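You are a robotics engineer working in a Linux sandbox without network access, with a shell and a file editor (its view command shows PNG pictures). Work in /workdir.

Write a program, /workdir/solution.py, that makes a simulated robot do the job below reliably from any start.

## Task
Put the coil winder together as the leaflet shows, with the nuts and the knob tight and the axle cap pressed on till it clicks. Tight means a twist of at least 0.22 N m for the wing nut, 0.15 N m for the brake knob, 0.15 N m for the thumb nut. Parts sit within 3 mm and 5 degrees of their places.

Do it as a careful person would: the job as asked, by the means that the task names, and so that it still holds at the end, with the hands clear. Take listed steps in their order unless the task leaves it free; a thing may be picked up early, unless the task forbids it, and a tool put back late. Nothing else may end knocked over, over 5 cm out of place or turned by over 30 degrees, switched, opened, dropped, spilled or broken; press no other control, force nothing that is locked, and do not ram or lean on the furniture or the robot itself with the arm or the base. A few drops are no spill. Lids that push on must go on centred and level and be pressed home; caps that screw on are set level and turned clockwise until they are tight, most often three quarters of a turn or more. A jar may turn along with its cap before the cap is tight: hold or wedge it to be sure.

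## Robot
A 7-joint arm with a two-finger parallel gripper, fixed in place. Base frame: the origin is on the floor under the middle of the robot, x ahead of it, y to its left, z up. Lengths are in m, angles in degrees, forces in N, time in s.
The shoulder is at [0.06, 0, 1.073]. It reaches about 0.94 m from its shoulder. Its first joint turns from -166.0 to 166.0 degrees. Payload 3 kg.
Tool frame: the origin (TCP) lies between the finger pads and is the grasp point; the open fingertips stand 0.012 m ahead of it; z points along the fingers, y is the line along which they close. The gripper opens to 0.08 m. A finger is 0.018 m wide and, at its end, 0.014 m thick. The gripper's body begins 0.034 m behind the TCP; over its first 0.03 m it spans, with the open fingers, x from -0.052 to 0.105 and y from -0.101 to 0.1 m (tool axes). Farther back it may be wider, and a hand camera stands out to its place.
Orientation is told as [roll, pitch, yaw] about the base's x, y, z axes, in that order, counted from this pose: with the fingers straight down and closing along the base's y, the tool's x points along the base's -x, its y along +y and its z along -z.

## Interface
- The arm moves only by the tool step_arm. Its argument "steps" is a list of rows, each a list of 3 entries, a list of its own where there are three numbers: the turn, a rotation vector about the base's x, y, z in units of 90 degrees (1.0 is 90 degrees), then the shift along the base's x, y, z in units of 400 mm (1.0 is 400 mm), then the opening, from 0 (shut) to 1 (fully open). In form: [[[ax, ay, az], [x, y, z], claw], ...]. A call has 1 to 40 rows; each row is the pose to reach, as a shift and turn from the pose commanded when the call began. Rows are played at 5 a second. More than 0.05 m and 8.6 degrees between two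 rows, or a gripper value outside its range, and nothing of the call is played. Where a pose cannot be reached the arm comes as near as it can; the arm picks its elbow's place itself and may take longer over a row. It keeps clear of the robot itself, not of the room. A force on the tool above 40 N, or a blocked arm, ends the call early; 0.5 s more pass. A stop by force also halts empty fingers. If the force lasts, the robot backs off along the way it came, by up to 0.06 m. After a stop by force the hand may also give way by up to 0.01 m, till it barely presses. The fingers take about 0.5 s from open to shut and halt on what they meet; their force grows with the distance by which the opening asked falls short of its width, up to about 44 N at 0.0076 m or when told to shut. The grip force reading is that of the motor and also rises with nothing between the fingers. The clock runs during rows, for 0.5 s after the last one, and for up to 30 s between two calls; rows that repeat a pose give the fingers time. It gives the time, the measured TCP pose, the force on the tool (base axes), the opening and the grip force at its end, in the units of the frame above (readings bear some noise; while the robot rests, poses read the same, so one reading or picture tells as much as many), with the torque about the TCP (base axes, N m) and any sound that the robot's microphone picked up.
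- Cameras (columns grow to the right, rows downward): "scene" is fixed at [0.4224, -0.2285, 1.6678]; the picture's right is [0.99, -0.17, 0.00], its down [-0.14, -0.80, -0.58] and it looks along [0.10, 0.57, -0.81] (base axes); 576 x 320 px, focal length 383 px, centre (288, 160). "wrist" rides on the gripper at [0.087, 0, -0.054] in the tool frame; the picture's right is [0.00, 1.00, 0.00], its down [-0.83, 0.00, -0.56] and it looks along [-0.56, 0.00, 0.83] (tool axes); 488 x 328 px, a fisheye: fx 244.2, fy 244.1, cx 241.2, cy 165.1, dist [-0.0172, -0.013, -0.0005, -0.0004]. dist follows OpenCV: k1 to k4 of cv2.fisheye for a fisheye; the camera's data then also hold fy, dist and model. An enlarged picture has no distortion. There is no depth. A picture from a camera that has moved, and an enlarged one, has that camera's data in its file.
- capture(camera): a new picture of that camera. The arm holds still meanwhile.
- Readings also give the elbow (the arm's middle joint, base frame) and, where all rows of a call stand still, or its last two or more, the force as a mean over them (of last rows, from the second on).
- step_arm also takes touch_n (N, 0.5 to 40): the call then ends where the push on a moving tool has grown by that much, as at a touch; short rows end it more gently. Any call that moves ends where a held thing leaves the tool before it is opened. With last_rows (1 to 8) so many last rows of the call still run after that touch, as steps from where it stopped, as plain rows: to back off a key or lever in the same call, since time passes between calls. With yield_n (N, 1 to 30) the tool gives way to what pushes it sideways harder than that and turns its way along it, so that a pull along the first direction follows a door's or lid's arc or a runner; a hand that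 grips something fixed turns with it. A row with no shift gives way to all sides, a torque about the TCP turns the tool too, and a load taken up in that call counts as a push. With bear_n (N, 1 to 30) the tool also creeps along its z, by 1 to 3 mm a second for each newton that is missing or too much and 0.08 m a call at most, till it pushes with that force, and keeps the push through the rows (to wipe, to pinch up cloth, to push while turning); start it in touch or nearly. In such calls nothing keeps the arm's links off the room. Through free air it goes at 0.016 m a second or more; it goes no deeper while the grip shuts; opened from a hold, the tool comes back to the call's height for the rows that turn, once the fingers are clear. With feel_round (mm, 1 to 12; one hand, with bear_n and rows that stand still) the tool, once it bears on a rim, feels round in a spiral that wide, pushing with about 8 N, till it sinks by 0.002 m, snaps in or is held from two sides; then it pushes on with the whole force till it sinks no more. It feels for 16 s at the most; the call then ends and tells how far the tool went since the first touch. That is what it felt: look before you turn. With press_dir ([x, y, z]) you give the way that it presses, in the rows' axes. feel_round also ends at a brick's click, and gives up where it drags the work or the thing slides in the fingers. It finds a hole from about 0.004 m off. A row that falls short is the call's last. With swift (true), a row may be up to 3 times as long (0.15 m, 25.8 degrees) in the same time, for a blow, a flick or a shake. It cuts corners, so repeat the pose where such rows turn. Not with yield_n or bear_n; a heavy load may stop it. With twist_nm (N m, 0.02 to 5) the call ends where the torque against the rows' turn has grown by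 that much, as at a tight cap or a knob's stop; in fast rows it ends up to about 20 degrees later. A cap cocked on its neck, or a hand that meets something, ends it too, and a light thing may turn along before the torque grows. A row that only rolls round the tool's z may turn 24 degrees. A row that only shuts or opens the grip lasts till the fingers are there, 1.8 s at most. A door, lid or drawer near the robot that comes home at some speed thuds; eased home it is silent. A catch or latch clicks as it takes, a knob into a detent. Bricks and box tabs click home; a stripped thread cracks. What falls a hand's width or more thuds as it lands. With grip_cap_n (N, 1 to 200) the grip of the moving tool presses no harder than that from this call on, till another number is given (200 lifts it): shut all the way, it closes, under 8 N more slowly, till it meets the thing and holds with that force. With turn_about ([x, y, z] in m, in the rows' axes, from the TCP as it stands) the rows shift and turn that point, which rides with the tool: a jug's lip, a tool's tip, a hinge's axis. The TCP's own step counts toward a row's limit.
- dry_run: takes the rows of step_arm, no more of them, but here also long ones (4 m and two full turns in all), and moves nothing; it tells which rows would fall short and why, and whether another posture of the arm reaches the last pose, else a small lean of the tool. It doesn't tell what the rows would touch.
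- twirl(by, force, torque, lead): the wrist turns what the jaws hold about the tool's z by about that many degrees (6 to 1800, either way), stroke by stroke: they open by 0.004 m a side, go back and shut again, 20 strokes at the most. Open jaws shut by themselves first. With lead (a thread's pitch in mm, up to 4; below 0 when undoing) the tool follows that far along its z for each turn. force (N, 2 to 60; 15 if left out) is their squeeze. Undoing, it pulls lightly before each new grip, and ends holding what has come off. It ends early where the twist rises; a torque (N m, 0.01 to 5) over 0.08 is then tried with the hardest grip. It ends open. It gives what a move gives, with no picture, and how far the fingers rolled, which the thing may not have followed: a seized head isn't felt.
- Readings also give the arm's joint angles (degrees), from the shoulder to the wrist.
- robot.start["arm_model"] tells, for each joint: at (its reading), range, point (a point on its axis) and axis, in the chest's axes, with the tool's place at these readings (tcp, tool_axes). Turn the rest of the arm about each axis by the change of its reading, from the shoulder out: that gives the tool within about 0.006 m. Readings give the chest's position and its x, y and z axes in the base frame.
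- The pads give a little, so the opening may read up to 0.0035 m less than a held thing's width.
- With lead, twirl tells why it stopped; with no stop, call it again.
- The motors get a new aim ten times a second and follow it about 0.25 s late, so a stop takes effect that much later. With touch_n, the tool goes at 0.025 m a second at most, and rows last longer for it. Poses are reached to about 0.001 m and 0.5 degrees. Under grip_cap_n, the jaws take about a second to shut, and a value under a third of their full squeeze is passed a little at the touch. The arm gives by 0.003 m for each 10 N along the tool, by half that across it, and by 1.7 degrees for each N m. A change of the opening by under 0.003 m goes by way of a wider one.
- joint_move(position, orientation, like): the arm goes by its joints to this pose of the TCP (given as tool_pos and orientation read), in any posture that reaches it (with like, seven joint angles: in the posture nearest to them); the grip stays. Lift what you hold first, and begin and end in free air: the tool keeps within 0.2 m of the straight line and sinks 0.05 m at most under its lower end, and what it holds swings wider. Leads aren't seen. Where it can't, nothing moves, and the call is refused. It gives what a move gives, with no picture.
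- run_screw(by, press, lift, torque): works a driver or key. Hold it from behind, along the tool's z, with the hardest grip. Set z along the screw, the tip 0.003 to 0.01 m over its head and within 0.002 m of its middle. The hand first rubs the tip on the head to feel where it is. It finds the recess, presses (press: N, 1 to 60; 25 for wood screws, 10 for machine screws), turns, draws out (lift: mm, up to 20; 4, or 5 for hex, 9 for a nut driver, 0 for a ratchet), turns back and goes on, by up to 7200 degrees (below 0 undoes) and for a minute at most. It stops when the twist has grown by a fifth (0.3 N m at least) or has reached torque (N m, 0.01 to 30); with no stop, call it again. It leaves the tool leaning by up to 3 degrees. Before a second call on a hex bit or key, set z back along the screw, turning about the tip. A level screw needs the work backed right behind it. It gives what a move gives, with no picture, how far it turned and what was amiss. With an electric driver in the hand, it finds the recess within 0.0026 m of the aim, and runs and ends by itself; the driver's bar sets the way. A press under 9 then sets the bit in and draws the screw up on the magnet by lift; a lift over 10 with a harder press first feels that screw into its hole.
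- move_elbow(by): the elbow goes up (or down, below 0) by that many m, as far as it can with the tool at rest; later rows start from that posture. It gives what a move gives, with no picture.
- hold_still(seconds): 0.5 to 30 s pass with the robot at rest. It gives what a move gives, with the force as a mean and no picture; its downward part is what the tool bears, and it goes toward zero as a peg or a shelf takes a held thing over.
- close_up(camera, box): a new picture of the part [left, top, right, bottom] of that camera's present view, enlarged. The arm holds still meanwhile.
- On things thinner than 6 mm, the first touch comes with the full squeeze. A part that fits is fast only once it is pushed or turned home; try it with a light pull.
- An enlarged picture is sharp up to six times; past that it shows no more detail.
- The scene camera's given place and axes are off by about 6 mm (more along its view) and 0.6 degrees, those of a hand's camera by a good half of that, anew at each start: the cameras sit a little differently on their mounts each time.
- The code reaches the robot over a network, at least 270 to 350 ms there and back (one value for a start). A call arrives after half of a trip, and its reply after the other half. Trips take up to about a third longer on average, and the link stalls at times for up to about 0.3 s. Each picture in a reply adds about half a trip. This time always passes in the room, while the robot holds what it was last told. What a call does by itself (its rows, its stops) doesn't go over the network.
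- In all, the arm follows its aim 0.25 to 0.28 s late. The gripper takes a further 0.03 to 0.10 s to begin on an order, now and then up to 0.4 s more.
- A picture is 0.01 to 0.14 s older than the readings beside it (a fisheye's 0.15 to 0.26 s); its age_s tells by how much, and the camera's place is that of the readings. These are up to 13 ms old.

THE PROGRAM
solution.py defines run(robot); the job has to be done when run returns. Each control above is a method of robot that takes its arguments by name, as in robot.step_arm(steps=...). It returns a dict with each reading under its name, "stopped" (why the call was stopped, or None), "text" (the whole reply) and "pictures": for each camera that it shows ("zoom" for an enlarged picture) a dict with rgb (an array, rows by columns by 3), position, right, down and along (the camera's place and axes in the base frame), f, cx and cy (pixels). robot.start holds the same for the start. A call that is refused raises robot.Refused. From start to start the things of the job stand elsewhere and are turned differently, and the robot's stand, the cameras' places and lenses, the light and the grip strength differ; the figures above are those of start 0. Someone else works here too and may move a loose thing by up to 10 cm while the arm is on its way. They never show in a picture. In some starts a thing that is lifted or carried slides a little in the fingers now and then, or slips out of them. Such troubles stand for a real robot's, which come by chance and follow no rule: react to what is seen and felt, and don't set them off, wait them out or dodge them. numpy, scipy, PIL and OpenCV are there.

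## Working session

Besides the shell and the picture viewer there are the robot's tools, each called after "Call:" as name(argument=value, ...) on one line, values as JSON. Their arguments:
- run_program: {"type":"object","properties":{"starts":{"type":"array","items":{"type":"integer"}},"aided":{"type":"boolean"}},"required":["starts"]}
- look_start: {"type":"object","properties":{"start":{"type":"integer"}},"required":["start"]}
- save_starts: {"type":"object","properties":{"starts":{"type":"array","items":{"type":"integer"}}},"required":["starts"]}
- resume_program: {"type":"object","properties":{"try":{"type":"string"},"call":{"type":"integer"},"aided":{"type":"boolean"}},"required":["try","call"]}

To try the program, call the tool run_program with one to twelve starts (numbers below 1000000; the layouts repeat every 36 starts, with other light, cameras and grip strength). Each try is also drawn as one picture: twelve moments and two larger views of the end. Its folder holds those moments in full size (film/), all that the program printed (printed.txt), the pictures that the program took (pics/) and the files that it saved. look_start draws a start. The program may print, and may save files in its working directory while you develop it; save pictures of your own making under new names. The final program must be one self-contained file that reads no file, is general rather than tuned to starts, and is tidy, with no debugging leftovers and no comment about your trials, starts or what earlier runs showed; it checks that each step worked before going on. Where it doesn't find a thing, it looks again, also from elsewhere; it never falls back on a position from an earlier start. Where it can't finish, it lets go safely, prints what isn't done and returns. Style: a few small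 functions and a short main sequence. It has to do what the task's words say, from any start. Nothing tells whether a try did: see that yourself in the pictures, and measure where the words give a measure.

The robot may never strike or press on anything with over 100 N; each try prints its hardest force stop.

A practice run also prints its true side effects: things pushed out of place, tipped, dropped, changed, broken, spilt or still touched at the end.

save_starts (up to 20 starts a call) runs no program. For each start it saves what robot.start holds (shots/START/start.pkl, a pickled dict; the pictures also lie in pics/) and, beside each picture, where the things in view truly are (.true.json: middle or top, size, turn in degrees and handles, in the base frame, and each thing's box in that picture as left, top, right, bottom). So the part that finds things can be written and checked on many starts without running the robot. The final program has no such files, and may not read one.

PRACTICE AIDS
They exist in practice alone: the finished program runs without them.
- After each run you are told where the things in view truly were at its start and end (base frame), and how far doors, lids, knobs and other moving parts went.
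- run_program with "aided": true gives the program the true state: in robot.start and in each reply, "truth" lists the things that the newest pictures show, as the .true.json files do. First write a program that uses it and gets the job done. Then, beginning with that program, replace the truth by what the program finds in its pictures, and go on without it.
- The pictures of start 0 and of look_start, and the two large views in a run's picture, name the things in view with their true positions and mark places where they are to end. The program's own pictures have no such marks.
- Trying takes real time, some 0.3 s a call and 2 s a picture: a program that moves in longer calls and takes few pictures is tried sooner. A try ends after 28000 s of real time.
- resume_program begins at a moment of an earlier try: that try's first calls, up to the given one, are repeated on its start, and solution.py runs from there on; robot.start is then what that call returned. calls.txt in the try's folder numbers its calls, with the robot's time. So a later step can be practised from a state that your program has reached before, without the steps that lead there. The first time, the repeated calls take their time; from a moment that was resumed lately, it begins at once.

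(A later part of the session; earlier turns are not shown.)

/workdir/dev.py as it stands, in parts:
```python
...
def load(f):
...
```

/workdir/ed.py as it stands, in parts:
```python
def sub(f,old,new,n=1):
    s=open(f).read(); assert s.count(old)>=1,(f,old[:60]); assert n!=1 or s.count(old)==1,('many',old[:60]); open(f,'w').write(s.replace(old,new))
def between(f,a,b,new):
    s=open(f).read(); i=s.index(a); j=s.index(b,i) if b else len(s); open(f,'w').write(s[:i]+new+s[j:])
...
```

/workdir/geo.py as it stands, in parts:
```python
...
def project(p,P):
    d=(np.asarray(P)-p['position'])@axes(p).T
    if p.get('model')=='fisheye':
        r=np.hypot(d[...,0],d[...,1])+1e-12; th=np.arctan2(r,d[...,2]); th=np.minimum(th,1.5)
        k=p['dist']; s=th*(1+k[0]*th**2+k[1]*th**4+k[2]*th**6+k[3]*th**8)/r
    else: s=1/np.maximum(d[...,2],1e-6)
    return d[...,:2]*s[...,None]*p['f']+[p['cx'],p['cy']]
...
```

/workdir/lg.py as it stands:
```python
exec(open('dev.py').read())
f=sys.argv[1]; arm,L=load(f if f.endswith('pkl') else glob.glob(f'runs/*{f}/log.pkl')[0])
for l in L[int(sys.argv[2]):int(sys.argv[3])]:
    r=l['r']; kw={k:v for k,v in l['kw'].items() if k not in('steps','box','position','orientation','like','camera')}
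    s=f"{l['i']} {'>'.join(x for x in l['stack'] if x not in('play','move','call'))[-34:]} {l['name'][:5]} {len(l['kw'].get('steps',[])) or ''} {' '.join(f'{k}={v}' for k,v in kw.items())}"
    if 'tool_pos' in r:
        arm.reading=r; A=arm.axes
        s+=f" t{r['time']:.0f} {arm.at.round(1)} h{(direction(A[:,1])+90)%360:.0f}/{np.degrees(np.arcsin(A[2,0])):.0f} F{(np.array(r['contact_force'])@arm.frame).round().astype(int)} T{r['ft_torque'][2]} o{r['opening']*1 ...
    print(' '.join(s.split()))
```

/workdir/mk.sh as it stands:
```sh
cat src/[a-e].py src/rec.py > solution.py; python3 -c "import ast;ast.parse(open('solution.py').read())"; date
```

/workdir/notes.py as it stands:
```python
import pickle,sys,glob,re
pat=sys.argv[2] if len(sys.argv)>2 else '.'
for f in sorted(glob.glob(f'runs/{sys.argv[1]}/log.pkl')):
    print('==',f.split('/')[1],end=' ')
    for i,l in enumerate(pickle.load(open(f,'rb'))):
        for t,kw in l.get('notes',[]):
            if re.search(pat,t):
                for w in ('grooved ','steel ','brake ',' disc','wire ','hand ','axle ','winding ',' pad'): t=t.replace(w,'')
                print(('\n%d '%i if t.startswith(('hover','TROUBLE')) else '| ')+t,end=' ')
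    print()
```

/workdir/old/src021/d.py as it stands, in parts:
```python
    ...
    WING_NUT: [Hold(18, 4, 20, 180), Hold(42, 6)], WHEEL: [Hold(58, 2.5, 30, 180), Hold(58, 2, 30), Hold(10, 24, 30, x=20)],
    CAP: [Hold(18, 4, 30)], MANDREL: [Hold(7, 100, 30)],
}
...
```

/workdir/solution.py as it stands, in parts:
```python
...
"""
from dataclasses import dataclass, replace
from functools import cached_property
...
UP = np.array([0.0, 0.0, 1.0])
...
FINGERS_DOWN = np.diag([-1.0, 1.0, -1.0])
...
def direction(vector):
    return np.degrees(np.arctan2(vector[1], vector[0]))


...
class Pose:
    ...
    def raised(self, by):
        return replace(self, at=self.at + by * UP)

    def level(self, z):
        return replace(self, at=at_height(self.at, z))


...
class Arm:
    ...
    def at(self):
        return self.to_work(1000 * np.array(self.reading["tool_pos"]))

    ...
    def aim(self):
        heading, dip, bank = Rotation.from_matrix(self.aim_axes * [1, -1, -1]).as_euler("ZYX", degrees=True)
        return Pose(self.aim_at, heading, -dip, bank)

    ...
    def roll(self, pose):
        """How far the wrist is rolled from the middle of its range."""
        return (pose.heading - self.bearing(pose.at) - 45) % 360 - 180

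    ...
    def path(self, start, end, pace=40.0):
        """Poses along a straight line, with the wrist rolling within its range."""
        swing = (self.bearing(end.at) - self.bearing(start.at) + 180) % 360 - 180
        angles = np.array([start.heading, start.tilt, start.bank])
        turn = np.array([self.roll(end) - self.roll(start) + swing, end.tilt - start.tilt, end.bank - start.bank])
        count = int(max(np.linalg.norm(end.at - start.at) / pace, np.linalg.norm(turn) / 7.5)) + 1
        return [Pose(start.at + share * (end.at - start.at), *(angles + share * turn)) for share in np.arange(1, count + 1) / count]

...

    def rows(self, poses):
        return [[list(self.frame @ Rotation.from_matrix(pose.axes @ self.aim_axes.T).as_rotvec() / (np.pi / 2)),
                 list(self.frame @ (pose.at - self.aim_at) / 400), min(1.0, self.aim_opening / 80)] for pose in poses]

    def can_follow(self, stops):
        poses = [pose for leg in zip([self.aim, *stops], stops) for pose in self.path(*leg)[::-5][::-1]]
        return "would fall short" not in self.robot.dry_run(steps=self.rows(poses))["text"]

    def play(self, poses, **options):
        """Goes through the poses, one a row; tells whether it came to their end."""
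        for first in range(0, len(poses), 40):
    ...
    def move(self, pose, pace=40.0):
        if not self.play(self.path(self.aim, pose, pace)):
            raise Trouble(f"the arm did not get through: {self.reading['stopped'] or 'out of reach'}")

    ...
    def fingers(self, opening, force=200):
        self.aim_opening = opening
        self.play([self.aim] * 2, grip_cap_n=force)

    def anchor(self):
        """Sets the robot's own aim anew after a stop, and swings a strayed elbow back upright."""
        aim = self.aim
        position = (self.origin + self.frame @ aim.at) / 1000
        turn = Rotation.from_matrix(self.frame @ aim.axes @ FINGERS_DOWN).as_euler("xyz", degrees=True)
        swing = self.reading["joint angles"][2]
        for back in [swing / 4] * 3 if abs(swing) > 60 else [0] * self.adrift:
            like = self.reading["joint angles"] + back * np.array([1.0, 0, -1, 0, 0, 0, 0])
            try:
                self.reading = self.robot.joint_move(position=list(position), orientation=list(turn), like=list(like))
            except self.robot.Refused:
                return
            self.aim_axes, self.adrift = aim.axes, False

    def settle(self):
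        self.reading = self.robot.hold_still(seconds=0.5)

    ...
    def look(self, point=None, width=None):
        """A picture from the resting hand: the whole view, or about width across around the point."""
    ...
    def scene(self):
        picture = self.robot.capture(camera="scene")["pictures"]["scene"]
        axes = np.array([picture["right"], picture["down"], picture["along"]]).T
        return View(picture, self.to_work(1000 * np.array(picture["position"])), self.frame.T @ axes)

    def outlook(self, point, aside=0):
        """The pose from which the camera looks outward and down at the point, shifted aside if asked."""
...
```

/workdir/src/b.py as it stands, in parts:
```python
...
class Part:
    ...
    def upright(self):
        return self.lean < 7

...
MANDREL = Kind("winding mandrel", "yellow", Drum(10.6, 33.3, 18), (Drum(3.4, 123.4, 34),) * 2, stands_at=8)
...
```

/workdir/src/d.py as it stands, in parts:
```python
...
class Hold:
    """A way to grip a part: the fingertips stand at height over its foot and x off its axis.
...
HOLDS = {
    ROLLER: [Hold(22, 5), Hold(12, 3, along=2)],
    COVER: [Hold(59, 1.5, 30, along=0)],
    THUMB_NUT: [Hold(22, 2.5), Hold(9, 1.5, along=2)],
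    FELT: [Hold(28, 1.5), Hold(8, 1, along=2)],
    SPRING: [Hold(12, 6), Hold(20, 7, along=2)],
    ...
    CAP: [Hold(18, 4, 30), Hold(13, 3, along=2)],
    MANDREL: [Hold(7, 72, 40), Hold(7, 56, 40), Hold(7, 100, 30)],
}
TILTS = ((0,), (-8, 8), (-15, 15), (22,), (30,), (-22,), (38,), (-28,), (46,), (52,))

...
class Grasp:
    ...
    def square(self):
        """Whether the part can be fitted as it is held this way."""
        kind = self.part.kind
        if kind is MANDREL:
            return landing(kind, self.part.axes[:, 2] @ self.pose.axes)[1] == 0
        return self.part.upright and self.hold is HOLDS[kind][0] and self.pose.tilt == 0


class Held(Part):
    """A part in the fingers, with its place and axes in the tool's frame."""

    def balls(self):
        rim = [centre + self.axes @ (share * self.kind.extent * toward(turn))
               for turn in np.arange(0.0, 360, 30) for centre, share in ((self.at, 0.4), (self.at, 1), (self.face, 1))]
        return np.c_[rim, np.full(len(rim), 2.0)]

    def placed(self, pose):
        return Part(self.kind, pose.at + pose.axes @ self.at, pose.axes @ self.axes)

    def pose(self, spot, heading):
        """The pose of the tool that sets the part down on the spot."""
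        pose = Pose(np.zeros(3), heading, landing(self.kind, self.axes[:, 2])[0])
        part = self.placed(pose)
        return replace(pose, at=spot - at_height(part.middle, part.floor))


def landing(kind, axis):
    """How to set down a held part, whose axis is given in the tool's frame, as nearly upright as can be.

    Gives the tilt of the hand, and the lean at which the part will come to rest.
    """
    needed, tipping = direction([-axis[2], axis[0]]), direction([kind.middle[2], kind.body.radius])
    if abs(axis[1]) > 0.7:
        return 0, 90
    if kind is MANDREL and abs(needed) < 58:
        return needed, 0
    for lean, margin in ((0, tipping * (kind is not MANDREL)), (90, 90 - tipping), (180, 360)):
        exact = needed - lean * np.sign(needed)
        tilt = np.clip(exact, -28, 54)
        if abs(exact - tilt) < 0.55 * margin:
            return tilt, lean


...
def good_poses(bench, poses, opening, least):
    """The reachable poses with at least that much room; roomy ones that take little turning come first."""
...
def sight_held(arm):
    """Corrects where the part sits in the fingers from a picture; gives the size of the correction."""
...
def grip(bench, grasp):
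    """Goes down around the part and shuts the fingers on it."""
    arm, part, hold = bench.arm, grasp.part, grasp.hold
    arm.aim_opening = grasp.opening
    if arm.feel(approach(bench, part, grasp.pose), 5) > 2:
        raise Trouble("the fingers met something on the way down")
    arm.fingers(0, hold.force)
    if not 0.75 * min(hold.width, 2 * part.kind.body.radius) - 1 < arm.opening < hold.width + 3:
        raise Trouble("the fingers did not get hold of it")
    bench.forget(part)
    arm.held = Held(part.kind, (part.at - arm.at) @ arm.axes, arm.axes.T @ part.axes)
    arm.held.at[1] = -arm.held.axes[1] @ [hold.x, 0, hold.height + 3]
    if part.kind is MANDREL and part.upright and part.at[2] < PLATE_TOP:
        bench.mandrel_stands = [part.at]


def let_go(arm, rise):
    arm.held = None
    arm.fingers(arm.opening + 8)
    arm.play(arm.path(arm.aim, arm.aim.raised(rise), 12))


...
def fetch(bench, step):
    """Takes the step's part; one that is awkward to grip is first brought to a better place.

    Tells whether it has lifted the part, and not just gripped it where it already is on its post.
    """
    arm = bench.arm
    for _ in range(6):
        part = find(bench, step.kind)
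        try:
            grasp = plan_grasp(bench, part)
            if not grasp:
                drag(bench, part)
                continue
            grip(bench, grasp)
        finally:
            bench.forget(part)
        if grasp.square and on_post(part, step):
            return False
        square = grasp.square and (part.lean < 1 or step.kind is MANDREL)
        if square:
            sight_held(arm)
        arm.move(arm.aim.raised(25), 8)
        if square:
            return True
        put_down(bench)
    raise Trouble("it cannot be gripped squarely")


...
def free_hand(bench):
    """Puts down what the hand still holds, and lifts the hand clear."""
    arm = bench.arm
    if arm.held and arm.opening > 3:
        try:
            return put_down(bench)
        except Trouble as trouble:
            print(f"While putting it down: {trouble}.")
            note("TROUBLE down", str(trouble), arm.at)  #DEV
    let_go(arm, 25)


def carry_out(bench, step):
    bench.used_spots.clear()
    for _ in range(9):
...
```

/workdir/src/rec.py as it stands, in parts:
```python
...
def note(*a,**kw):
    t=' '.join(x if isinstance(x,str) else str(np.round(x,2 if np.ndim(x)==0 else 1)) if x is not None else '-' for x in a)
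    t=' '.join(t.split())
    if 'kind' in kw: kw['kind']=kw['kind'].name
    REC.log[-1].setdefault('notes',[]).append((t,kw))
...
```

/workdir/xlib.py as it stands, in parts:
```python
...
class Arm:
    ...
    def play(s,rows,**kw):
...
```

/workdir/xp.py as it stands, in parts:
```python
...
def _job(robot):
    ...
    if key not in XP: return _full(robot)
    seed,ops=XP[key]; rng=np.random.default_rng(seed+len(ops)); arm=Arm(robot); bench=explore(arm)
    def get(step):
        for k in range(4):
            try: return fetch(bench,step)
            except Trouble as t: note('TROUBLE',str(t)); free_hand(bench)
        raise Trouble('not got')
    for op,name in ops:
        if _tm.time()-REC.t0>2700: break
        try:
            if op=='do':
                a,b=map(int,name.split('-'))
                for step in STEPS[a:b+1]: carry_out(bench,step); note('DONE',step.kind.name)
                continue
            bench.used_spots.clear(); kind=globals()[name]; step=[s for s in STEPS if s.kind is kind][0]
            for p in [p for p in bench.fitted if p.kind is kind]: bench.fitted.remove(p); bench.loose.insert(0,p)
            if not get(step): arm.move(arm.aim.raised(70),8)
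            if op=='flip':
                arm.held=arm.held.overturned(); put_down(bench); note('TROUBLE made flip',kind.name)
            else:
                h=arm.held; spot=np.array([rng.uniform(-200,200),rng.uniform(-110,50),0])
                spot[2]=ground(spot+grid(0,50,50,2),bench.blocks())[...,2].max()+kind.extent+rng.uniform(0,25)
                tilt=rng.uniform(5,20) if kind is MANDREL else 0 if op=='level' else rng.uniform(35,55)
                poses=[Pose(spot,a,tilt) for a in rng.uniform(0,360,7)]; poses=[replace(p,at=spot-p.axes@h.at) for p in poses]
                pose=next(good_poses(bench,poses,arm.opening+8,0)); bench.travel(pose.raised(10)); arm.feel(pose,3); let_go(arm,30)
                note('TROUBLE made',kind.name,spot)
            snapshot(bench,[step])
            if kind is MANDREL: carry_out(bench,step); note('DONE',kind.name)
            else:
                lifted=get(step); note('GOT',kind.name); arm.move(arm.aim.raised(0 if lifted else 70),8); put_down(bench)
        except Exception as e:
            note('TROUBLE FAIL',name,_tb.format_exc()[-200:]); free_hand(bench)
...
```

```bash
cd /workdir; python3 notes.py '027_start82' 'TROUBLE|stray|down|drag|fallen|GOT|DONE|depth|felt|left';  python3 notes.py '027_start4' 'TROUBLE|stray|down|drag|fallen|GOT|DONE|depth|felt|left'; python3 notes.py '027_start73' 'TROUBLE|stray|down|drag|fallen|GOT|DONE|depth|felt|left'
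```

```text
== 027_start82 
120 TROUBLE made roller cover [ 46.2 -81.9 109.4] | stray roller cover 0.83 [ 29.1 -125.4 12.8] 18.06 [ 29.2 -117.3 0. ] 0:0.49 
143 hover fallen roller cover 306.3 15 | down roller cover [ 250. -170. 0.] -3.15 0 [ 0.8 -0.1 -0.5] | GOT roller cover | down roller cover [ 310. -170. 0.] 0.0 0 [ 0.4 -0.1 -0. ] 
201 TROUBLE made wheel [-90.2 -55.2 54.6] | stray wheel 0.82 [-81.7 -37.5 16. ] 0.0 [-87.7 -28.9 0. ] | GOT wheel | down wheel [-260. -110. 0.] 0.0 0 [ 0.1 0.7 -0.1] 
261 TROUBLE made mandrel [-76.4 -89.2 66.7] | stray mandrel 0.46 [ -69.2 -104.4 -3.3] 62.33 [-68.6 -81.9 0. ] 94:0.39 0:0.15 
284 hover fallen mandrel 262.91 8 
286 TROUBLE mandrel the fingers did not get hold of it [-60.5 -38.2 42.1] | stray mandrel 0.38 [ -68.2 -109.8 12.4] 94.0 [-67.1 -48.3 0. ] 57:0.36 0:0.12 
311 hover fallen mandrel 260 0.0 | drag mandrel [ -68.2 -109.8 12.4] [29. 7.8 0. ] | stray mandrel 0.8 [ -53.1 -100.2 3.8] 71.8 [-52. -75.5 0. ] 82:0.45 94:0.33 
339 hover fallen mandrel 264.67 0 | down mandrel [ 180. -130. 0.] 18.2 90 [-0.2 0.6 -0.3] | stray mandrel 0.7 [ 159.1 -142.2 12.4] 94.0 [ 180. -130. 0.] 0:0.10 
372 hover fallen mandrel 223.1 38 | depth -0.33 | felt 2.37 [ 0.6 1.6 -2.4] 
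387 TROUBLE mandrel it does not go on [100.8 -8.1 109.1] 
430 TROUBLE down there is no room to put it down [-365.3 84.6 99.1] | stray mandrel 0.49 [-363.6 110.1 30.1] 102.45 [-360.6 111.9 0. ] 51:0.32 52:0.32 
457 hover fallen mandrel 273.39 0 | down mandrel [-340. -50. 0.] -12.25 90 [-0.2 -0.1 -1.6] | stray mandrel 0.69 [-352.4 -72.6 12.4] 94.0 [-340. -50. 0.] 0:0.18 
491 hover fallen mandrel 240.1 38 | depth -0.15 | felt 2.9 [-0.6 1.4 -2.9] | left 13.37 
527 TROUBLE mandrel it does not sit in its place [-49.3 18.6 308.8] | stray mandrel 0.66 [87.6 29. 34.1] 104.28 [ 75.7 113.1 0. ] 94:0.48 0:0.20 
551 hover fallen mandrel 281.89 0 
560 TROUBLE mandrel it slipped out of the fingers [174.4 -17.5 67.8] | stray mandrel 0.73 [ 245.6 -176.7 12.4] 94.0 [ 270.8 -127.1 0. ] 0:0.16 
585 hover fallen mandrel 245.7 38 
593 TROUBLE mandrel it slipped out of the fingers [ 275.5 -108.9 125. ] | stray mandrel 0.76 [ 256.6 -154. 12.4] 94.0 [ 281.5 -103.3 0. ] 0:0.11 
619 hover fallen mandrel 245.3 38 
629 TROUBLE mandrel it slipped out of the fingers [152.4 -30.5 125.7] | stray mandrel 0.74 [175.9 -37.2 12.4] 94.0 [208.6 9.5 0. ] 0:0.14 
657 hover fallen mandrel 234.0 38 | depth -0.48 | felt 2.63 [-0.8 0.9 -2.6] | left 14.87 
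696 TROUBLE mandrel the arm did not get through: out of reach [ 99.3 -21.1 324.9] 
714 TROUBLE mandrel the arm did not get through: out of reach [ 99. -18.5 331.9] 
732 TROUBLE mandrel the arm did not get through: out of reach [ 98.1 -16.3 332.8] 
734 TROUBLE FAIL MANDREL ~~~~~~~~~^^^^^^^^^^^^ File "solution.py", line 1431, in carry_out raise Trouble(f"the {step.kind.name} could not be fitted") <run_path>.Trouble: the mandrel could not be fitted 
756 TROUBLE the arm did not get through: out of reach 
774 TROUBLE the arm did not get through: out of reach 
792 TROUBLE the arm did not get through: out of reach 
810 TROUBLE the arm did not get through: out of reach 
812 TROUBLE FAIL WING_NUT tion.py", line 1535, in _job if not get(step): arm.move(arm.aim.raised(70),8) ~~~^^^^^^ File "solution.py", line 1525, in get raise Trouble('not got') <run_path>.Trouble: not got 
== 027_start4 
122 TROUBLE made mandrel [50. 33.6 91.4] | stray mandrel 0.4 [54.9 62.7 12.4] 94.0 [ 1.7 141.4 0. ] 73:0.28 76:0.28 
144 hover fallen mandrel 280 0.0 | drag mandrel [54.9 62.7 12.4] [220. 0. 0.] | stray mandrel 0.69 [179.6 68.3 12.4] 94.0 [139.7 109.4 0. ] 79:0.43 0:0.18 
171 hover fallen mandrel 317.5 0 | down mandrel [290. 30. 0.] -4.0 90 [ 0.3 0.1 -0.8] | stray mandrel 0.64 [307.8 13.1 12.4] 94.0 [290. 30. 0.] 0:0.19 
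204 hover fallen mandrel 315.3 38 | depth 4.6 | left 0.3 | DONE mandrel 
243 TROUBLE made mandrel [-88.6 -69.2 55.1] | stray mandrel 0.68 [-95.1 -47.9 28.4] 94.0 [-116.7 8.3 0. ] 0:0.15 
265 hover fallen mandrel 285.0 38 | depth 3.83 | left 10.13 | DONE mandrel 
307 TROUBLE made mandrel [ 45. -103. 79.4] | stray mandrel 0.7 [ 76.7 -151.9 12.4] 94.0 [ 120.2 -116.9 0. ] 0:0.14 
345 hover fallen mandrel 217.9 38 | depth 5.03 | left 0.98 | DONE mandrel 
== 027_start73 | stray mandrel 0.75 [-338.2 -85.1 8. ] 0.0 [-338.6 -85.1 8. ] 94:0.17 
136 TROUBLE made wing nut [-32.5 36.4 92.4] | stray wing nut 0.77 [-32.1 37.1 16. ] 0.0 [-34. 52.1 0. ] 14:0.63 13:0.63 | down wing nut [ 220. -120. 0.] -0.1 0 [-0. -0.3 -0.2] 
181 TROUBLE it does not lie as it seemed to | GOT wing nut | down wing nut [ 280. -130. 0.] -0.1 0 [-0.9 -0.1 -0.3] 
225 TROUBLE made wing nut [-100.7 4.2 120. ] | stray wing nut 0.59 [-43.4 53.6 36. ] 168.92 [-50.8 65.6 0. ] 4:0.55 15:0.53 
247 hover fallen wing nut 273.9 0 | down wing nut [-300. 40. 0.] 10.91 180 [0. 0.4 2.4] | stray wing nut 0.59 [-300.4 42.4 19.8] 160.57 [-300. 40. 0.] 17:0.52 13:0.52 
281 hover fallen wing nut 89.2 0 | down wing nut [-250. -180. 0.] -19.33 180 [ 0.3 -0.5 3.7] | stray wing nut 0.58 [-255.3 -178.5 19.6] 175.89 [-250. -180. 0.] 6:0.50 19:0.46 
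319 hover fallen wing nut 308.09 -22 | down wing nut [ 220. -120. 0.] 54.0 90 [ 0.4 0.2 -0.1] | stray wing nut 0.77 [234.2 -97.9 0. ] 0.0 [ 220. -120. 0.] 161:0.48 157:0.48 | GOT wing nut | down wing nut [ 280. -130. 0.] 0.0 0 [ 0.1 0.1 -0.6] 
392 TROUBLE made roller cover [ 0.2 -33. 109.7] | stray roller cover 0.88 [ 48.5 -115. 4.8] 9.59 [ 52.1 -109.5 0. ] 
415 hover fallen roller cover 250 0.0 | drag roller cover [ 48.5 -115. 4.8] [ 27.5 -47.6 0. ] | stray roller cover 1.05 [ 66. -141.5 0. ] 0.0 [ 67.1 -139.6 0. ] | drag roller cover [ 66.3 -141.8 0. ] [26. 15. 0.] | stray roller cover 1.05 [ 90.2 -126.9 0. ] 0.0 [ 90.9 -124.3 0. ] | GOT roller cover | down roller cover [260. -50. 0.] -0.1 0 [-0.2 0.6 -0.1] 
512 TROUBLE made cork [-101.4 -23.5 124.6] | stray cork 0.96 [-136.2 -46.9 16. ] 0.0 [-142.2 -38.6 0. ] | GOT cork | down cork [-300. 40. 0.] 0.0 0 [-0.3 0.4 -0. ] 
574 TROUBLE made wing nut [149.2 -15.6 105. ] | stray wing nut 0.53 [ 150.1 -151.5 22.8] 161.81 [ 150. -144.2 0. ] 11:0.50 6:0.38 
606 hover fallen wing nut 274.6 -8 | down wing nut [ 240. -170. 0.] 54.0 90 [-0.4 -0.6 -0.5] | stray wing nut 0.74 [ 223.9 -149.8 0. ] 0.0 [ 240. -170. 0.] 161:0.51 90:0.44 | GOT wing nut | down wing nut [ 340. -130. 0.] 0.0 0 [-0.1 -0.5 -0.3] 
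```

```bash
cd /workdir; cat > /tmp/a.py <<'E'
import pickle
L=pickle.load(open('runs/027_start82/log.pkl','rb'))
for i in list(range(655,700)):
    l=L[i]; r=l['r']
    if 'joint angles' in r and l['name']!='hold_still' and (i%3==0 or l['name']=='joint_move' or i>690): print(i,l['name'],l['stack'][-3:-1],r['joint angles'],r['orientation'])
E
python3 /tmp/a.py; python3 lg.py 027_start82 387 431 | grep -v dry_r | cut -c1-150; cat ed.py
```

```text
657 step_arm ['descend', 'move'] [-101.3, 48.3, 38.7, 91.5, -17.1, 87.1, 24.4] [0.1, 38.0, -81.0]
666 step_arm ['travel', 'move'] [-143.1, 50.8, 59.0, 150.9, -54.2, -17.3, -30.7] [-0.1, -56.0, -14.9]
672 step_arm ['slide_down', 'find_post'] [-134.3, 54.4, 48.1, 146.8, -58.6, -22.4, -31.4] [-0.4, -56.3, -13.6]
675 step_arm ['slide_down', 'feel'] [-132.4, 53.0, 46.8, 147.3, -56.5, -24.9, -31.6] [-0.4, -56.3, -14.7]
692 step_arm ['travel', 'move'] [-152.8, 22.9, 75.6, 131.5, -118.8, -32.9, 61.5] [0.0, -56.2, -15.1]
693 joint_move ['glance', 'travel'] [-153.6, 27.9, 78.7, 129.2, -128.1, -30.2, 69.2] [0.0, -56.1, -14.2]
694 joint_move ['glance', 'travel'] [-153.5, 27.8, 78.7, 129.2, -128.1, -30.3, 69.2] [0.0, -56.1, -14.2]
695 joint_move ['glance', 'travel'] [-153.5, 27.8, 78.7, 129.2, -128.1, -30.3, 69.2] [0.0, -56.1, -14.2]
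696 step_arm ['travel', 'move'] [-163.7, 14.0, 97.6, 124.0, -155.8, -30.3, 118.6] [0.1, -39.2, -26.3]
697 step_arm ['let_go', 'fingers'] [-163.7, 14.0, 97.5, 124.0, -155.8, -30.3, 118.6] [0.0, -39.2, -26.2]
698 step_arm ['free_hand', 'let_go'] [-164.0, 13.3, 97.9, 122.9, -155.5, -31.5, 118.9] [0.0, -39.2, -26.2]
387 carry_out>slide_down>find_post step_ 2 bear_n=8 press_dir=[0, 0, -1] feel_round=4 grip_cap_n=200 t723 [100.8 -8.1 109.1] h279/-56 F[0 0 6] T-0.03 
390 arry_out>free_hand>put_down>travel step_ 3 t725 [ 99.6 -8.6 166.6] h280/-56 F[-1 0 -1] T-0.01 o5.5 q-71,149,-151
391 t>free_hand>put_down>travel>anchor joint t727 [100.9 -7.9 169.5] h279/-56 F[ 0 -1 0] T0.0 o5.5 q-54,148,-155
392 t>free_hand>put_down>travel>anchor joint t728 [100.6 -7.9 169.3] h279/-56 F[ 1 0 -1] T0.01 o5.5 q-41,148,-156
393 t>free_hand>put_down>travel>anchor joint t730 [100.6 -7.9 169.2] h279/-56 F[0 0 0] T0.0 o5.5 q-28,148,-157
394 arry_out>free_hand>put_down>travel step_ 12 t734 [-357.7 84.1 169.9] h285/-56 F[ 1 0 -1] T0.02 o5.5 q-60,106,-89
395 >free_hand>put_down>travel>descend step_ 2 t736 [-357.9 84.5 124.1] h285/-56 F[1 0 0] T0.0 o5.5 q-61,105,-85
396 _hand>put_down>travel>descend>feel step_ 4 touch_n=5 t737 [-357.8 84.5 113.5] h285/-56 F[-1 1 0] T0.01 o5.5 q-61,104,-84
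397 carry_out>free_hand>put_down>feel step_ 7 touch_n=5 t739 [-357.8 84.3 99.2] h285/-56 F[0 0 1] T-0.03 o5.5 q-61,104,-81 stopped in row 7: the force
400 arry_out>free_hand>put_down>travel step_ 1 t741 [-358.1 84.6 120.7] h285/-56 F[0 1 0] T0.0 o5.5 q-62,105,-81
401 t>free_hand>put_down>travel>anchor joint t742 [-358.1 84.3 121.4] h285/-56 F[ 0 1 -1] T0.0 o5.5 q-63,106,-78
402 t>free_hand>put_down>travel>anchor joint t744 [-358.1 84.3 121.4] h285/-56 F[-1 -1 -2] T0.0 o5.5 q-64,106,-75
403 t>free_hand>put_down>travel>anchor joint t745 [-358.4 84.3 121.5] h285/-56 F[ 1 -1 -1] T-0.01 o5.5 q-64,106,-72
404 arry_out>free_hand>put_down>travel step_ 2 t746 [-362.4 83.7 121.5] h270/-56 F[ 0 0 -1] T-0.04 o5.5 q-50,95,-62
405 _hand>put_down>travel>descend>feel step_ 3 touch_n=5 t747 [-361.7 84. 113.5] h270/-56 F[ 0 0 -1] T0.01 o5.5 q-50,95,-61
406 carry_out>free_hand>put_down>feel step_ 7 touch_n=5 t750 [-361.7 84.3 99.2] h270/-56 F[ 0 -1 1] T0.0 o5.5 q-51,94,-59 stopped in row 7: the force 
409 arry_out>free_hand>put_down>travel step_ 1 t751 [-361.5 83.9 121.2] h270/-56 F[ 1 1 -2] T-0.01 o5.5 q-50,96,-60
410 t>free_hand>put_down>travel>anchor joint t752 [-361.7 84. 121.2] h270/-56 F[ 1 0 -1] T0.01 o5.5 q-50,96,-60
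411 arry_out>free_hand>put_down>travel step_ 9 t756 [-372.9 90.4 122. ] h210/-56 F[0 0 0] T0.02 o5.5 q-74,81,93
412 _hand>put_down>travel>descend>feel step_ 3 touch_n=5 t758 [-372.6 90.6 113.2] h210/-56 F[0 1 0] T0.02 o5.5 q-74,80,94
413 carry_out>free_hand>put_down>feel step_ 7 touch_n=5 t760 [-372.8 91.4 99.2] h210/-56 F[0 0 0] T-0.02 o5.5 q-73,80,95 stopped in row 6: the force o
424 arry_out>free_hand>put_down>travel step_ 1 t764 [-372.9 91.2 120.9] h210/-56 F[ 0 0 -1] T0.02 o5.5 q-74,80,93
425 t>free_hand>put_down>travel>anchor joint t766 [-373.1 90.3 121.3] h210/-56 F[-1 1 0] T0.0 o5.5 q-67,81,99
426 t>free_hand>put_down>travel>anchor joint t767 [-373.4 90.6 121.6] h210/-56 F[ 0 -1 0] T0.02 o5.5 q-66,81,99
427 t>free_hand>put_down>travel>anchor joint t768 [-373.3 90.6 121. ] h210/-56 F[ 0 0 -1] T0.0 o5.5 q-65,81,100
428 arry_out>free_hand>put_down>travel step_ 6 t770 [-365.8 83.6 121.3] h255/-56 F[ 0 -1 -2] T0.0 o5.5 q-63,116,78
429 _hand>put_down>travel>descend>feel step_ 3 touch_n=5 t771 [-365.4 84.5 113.7] h255/-56 F[0 0 0] T0.02 o5.5 q-62,116,78
430 carry_out>free_hand>put_down>feel step_ 7 touch_n=5 t774 [-365.3 84.6 99.1] h255/-56 F[-1 0 2] T0.0 o5.5 q-62,115,79 stopped in row 7: the force o
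def sub(f,old,new,n=1):
    s=open(f).read(); assert s.count(old)>=1,(f,old[:60]); assert n!=1 or s.count(old)==1,('many',old[:60]); open(f,'w').write(s.replace(old,new))
def between(f,a,b,new):
    s=open(f).read(); i=s.index(a); j=s.index(b,i) if b else len(s); open(f,'w').write(s[:i]+new+s[j:])
A,B,C,D=['src/%s.py'%x for x in 'abcd']
```

```bash
cd /workdir; cp -r src old/src027; cat > /tmp/e.py <<'E'
from ed import *
between(A,"    def rows(self, poses):","    def can_follow",'''    def rows(self, poses):
        """The poses as turns and shifts from the present aim; the turns go on smoothly past half a turn."""
        rows, last = [], np.zeros(3)
        for pose in poses:
            turn = self.frame @ Rotation.from_matrix(pose.axes @ self.aim_axes.T).as_rotvec(degrees=True)
            last = min(turn, turn * (1 - 360 / max(np.linalg.norm(turn), 1)), key=lambda other: np.linalg.norm(other - last))
            rows.append([list(last / 90), list(self.frame @ (pose.at - self.aim_at) / 400), min(1.0, self.aim_opening / 80)])
        return rows

''')
sub(A,'''            last = min(turn, turn * (1 - 360 / max(np.linalg.norm(turn), 1)), key=lambda other: np.linalg.norm(other - last))
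''','''            last = turn if np.linalg.norm(turn - last) < 180 else turn * (1 - 360 / np.linalg.norm(turn))
''')
between(A,"    def anchor(self):","    def settle",'''    def swing(self, pose, like):
        """Goes to the pose by the joints, in the posture nearest to the given one."""
        position = (self.origin + self.frame @ pose.at) / 1000
        turn = Rotation.from_matrix(self.frame @ pose.axes @ FINGERS_DOWN).as_euler("xyz", degrees=True)
        with suppress(self.robot.Refused):
            self.reading = self.robot.joint_move(position=list(position), orientation=list(turn), like=list(like))
            self.aim_at, self.aim_axes, self.adrift = pose.at, pose.axes, False

    def anchor(self):
        """Sets the robot's own aim anew after a stop, and swings a strayed elbow back upright."""
        stray = self.reading["joint angles"][2]
        for back in [stray / 4] * 3 if abs(stray) > 60 else [0] * self.adrift:
            self.swing(self.aim, self.reading["joint angles"] + back * np.array([1.0, 0, -1, 0, 0, 0, 0]))

    def unwind(self):
        """Takes an arm that has wound itself up into an easy posture, high over the table."""
        if np.abs(self.reading["joint angles"][2:5:2]).max() > 90:
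            easy = self.outlook(np.zeros(3))
            self.play(self.path(self.aim, self.aim.level(easy.at[2]), 20))
            if self.at[2] > 220:
                self.swing(easy, [direction(self.frame @ (easy.at - self.shoulder)), 0, 0, 120, 0, 60, -45 - self.roll(easy)])

''')
sub(A,"from dataclasses","from contextlib import suppress\nfrom dataclasses")
sub(D,'''    let_go(arm, 25)


def carry''','''    let_go(arm, 25)
    arm.unwind()


def carry''')
sub(D,"MANDREL: [Hold(7, 72, 40), Hold(7, 56, 40), Hold(7, 100, 30)],","MANDREL: [Hold(7, 100, 30)],")
between(D,'''        kind = self.part.kind
        if kind is MANDREL:''','''

class Held''','''        kind = self.part.kind
        return kind is MANDREL or self.part.upright and self.hold is HOLDS[kind][0] and self.pose.tilt == 0
''')
sub(D,'''    if abs(axis[1]) > 0.7:
        return 0, 90
    if kind is MANDREL and abs(needed) < 58:
        return needed, 0
    for lean, margin in ((0, tipping * (kind is not MANDREL)),''','''    if abs(axis[1]) > 0.7:
        return 0, 90
    if kind is MANDREL:
        return 0, 0
    for lean, margin in ((0, tipping),''')
sub(D,'''    arm.fingers(0, hold.force)
    if not 0.75''','''    arm.fingers(0, SLACK if part.kind is MANDREL and not part.upright else hold.force)
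    if not 0.75''')
sub(D,"TILTS = (","SLACK = 3\nTILTS = (")
sub(D,'''def let_go(arm''','''def dangle(arm):
    """Lifts the fallen mandrel by its top with a slack grip, so that it swings upright, and then grips it fast."""
    hold = HOLDS[MANDREL][0]
    pivot = arm.held.at + arm.held.axes @ ((hold.height + 3) * UP)
    arm.move(arm.aim.raised(hold.height + 15), 5)
    arm.move(replace(arm.aim, tilt=0))
    for _ in range(3):  #DEV
        v = arm.look(arm.at - 60 * UP, 160); note("dangle", arm.opening, arm.reading["grip_force"], np.array(arm.reading["ft_torque"]) * 100)  #DEV
    sv = arm.scene(); c = sv.project(arm.at - 40 * UP); arm.robot.close_up(camera="scene", box=[int(x) for x in (*np.maximum(c - 50, 0), *np.minimum(c + 50, [576, 320]))]); note("dangle scene")  #DEV
    arm.fingers(0, hold.force)
    arm.held = Held(MANDREL, pivot + (hold.height + 3) * UP, FINGERS_DOWN)


def let_go(arm''')
sub(D,'''        if square:
            sight_held(arm)
''','''        if square and not part.upright:
            dangle(arm)
        if square:
            sight_held(arm)
''')
sub('xp.py',"            if op=='do':","            if op=='slack':\n                globals()['SLACK']=float(name); note('TROUBLE slack',name); continue\n            if op=='do':")
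sub('xp.py',"                spot[2]=ground","                if op=='lay': spot=np.array([rng.choice([-1,1])*rng.uniform(60,200),-120.,0])\n                spot[2]=ground")
sub('xp.py',"                tilt=rng","                if op=='lay': spot[2]=3\n                tilt=rng")
sub('xp.py',"tilt=rng.uniform(5,20) if","tilt=rng.uniform(12,20) if")
sub('xp.py',"pose=next(good_poses(bench,poses,arm.opening+8,0)); bench","pose=next(good_poses(bench,poses,arm.opening+8,0)); arm.held=arm.held; bench")
sub('xp.py',">2700: break",">1500: break")
sub('src/rec.py',"<4200","<3300")
E
python3 -c "import sys;sys.path.insert(0,'.');exec(open('/tmp/e.py').read())"; sed -i "s/if op=='lay': spot=np.array(.*/if op=='lay': spot=next(bench.free_spots()).copy()/" xp.py; python3 xp.py 36:flip/THUMB_NUT,do/5-6 1:flip/KNOB,do/8-11 4:slack/3,lay/MANDREL,slack/1.5,lay/MANDREL,slack/6,lay/MANDREL 82:slack/1.5,lay/MANDREL,slack/6,lay/MANDREL,slack/3,lay/MANDREL 2:slack/6,lay/MANDREL,slack/3,lay/MANDREL,slack/1,lay/MANDREL; cat dev.py | head -40
```

```text
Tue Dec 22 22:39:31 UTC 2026
import pickle,glob,time,sys,os
for _f in sorted(glob.glob('src/[a-e].py')): exec(compile(open(_f).read(),_f,'exec'))
np.set_printoptions(suppress=True,linewidth=200,precision=2)
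class Stub: pass
def load(f):
    L=pickle.load(open(f,'rb')); last=None
    for i,l in enumerate(L):
        if 'tool_pos' in l['r']: last=l['r']
        l['reading']=last; l['i']=i
        for p in (l['r'].get('pictures') or {}).values():
            p['rgb']=np.ascontiguousarray(cv2.imdecode(np.frombuffer(p['rgb'],np.uint8),1)[...,::-1]); l['pic']=p
    r=Stub(); r.capture=lambda camera:L[0]['r']; r.hold_still=lambda seconds:L[0]['r']; arm=Arm(r)
    if 'frame' in L[0]: arm.origin,arm.frame=L[0]['frame']
    if 'mount' in L[0]: arm.mount_at,arm.mount_axes=L[0]['mount']
    O=[l for l in L if l['name']=='capture' and l['stack'][-2:]==['explore','look']]
    arm.wood=table_tone(V(arm,O[0])) if O else np.array([.3,-.24,4.5])
    return arm,L
def V(arm,l):
    arm.reading=l['reading']; return arm.view(l['pic'])
def mont(ims,cols,scale=1,out='v/a.png'):
    ims=[cv2.resize(i,None,fx=scale,fy=scale,interpolation=cv2.INTER_AREA) for i in ims]
    h=max(i.shape[0] for i in ims);w=max(i.shape[1] for i in ims); M=np.zeros((h*-(-len(ims)//cols),w*cols,3),np.uint8)
    for k,i in enumerate(ims): M[k//cols*h:k//cols*h+i.shape[0],k%cols*w:k%cols*w+i.shape[1]]=i if i.ndim==3 else i[...,None]
    cv2.imwrite(out,M[...,::-1])
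def dots(im,uv,c=(0,255,255),r=1):
    for u in uv.reshape(-1,2):
        if abs(u).max()<1e4: cv2.circle(im,tuple(int(round(x*16)) for x in u),int(r*16),c,-1,cv2.LINE_AA,4)
    return im
def label(im,t,at=(4,16),s=.55,c=(255,255,0)):
    cv2.putText(im,t,tuple(int(a) for a in at),0,s,(0,0,0),3,cv2.LINE_AA);cv2.putText(im,t,tuple(int(a) for a in at),0,s,c,1,cv2.LINE_AA); return im
class Replay:
    class Refused(Exception): pass
    def __init__(s,L): s.L=L; s.i=0; s.start=L[0]['r']; s.log=[{}]
    def __getattr__(s,name):
        def call(**kw):
            s.i+=1
            if s.i>=len(s.L) or s.L[s.i]['name']!=name: raise EOFError((s.i,name))
            return s.L[s.i]['r']
        return call
def note(*a,**kw): print(*[x if isinstance(x,str) or x is None else np.round(x,2) for x in a])
```

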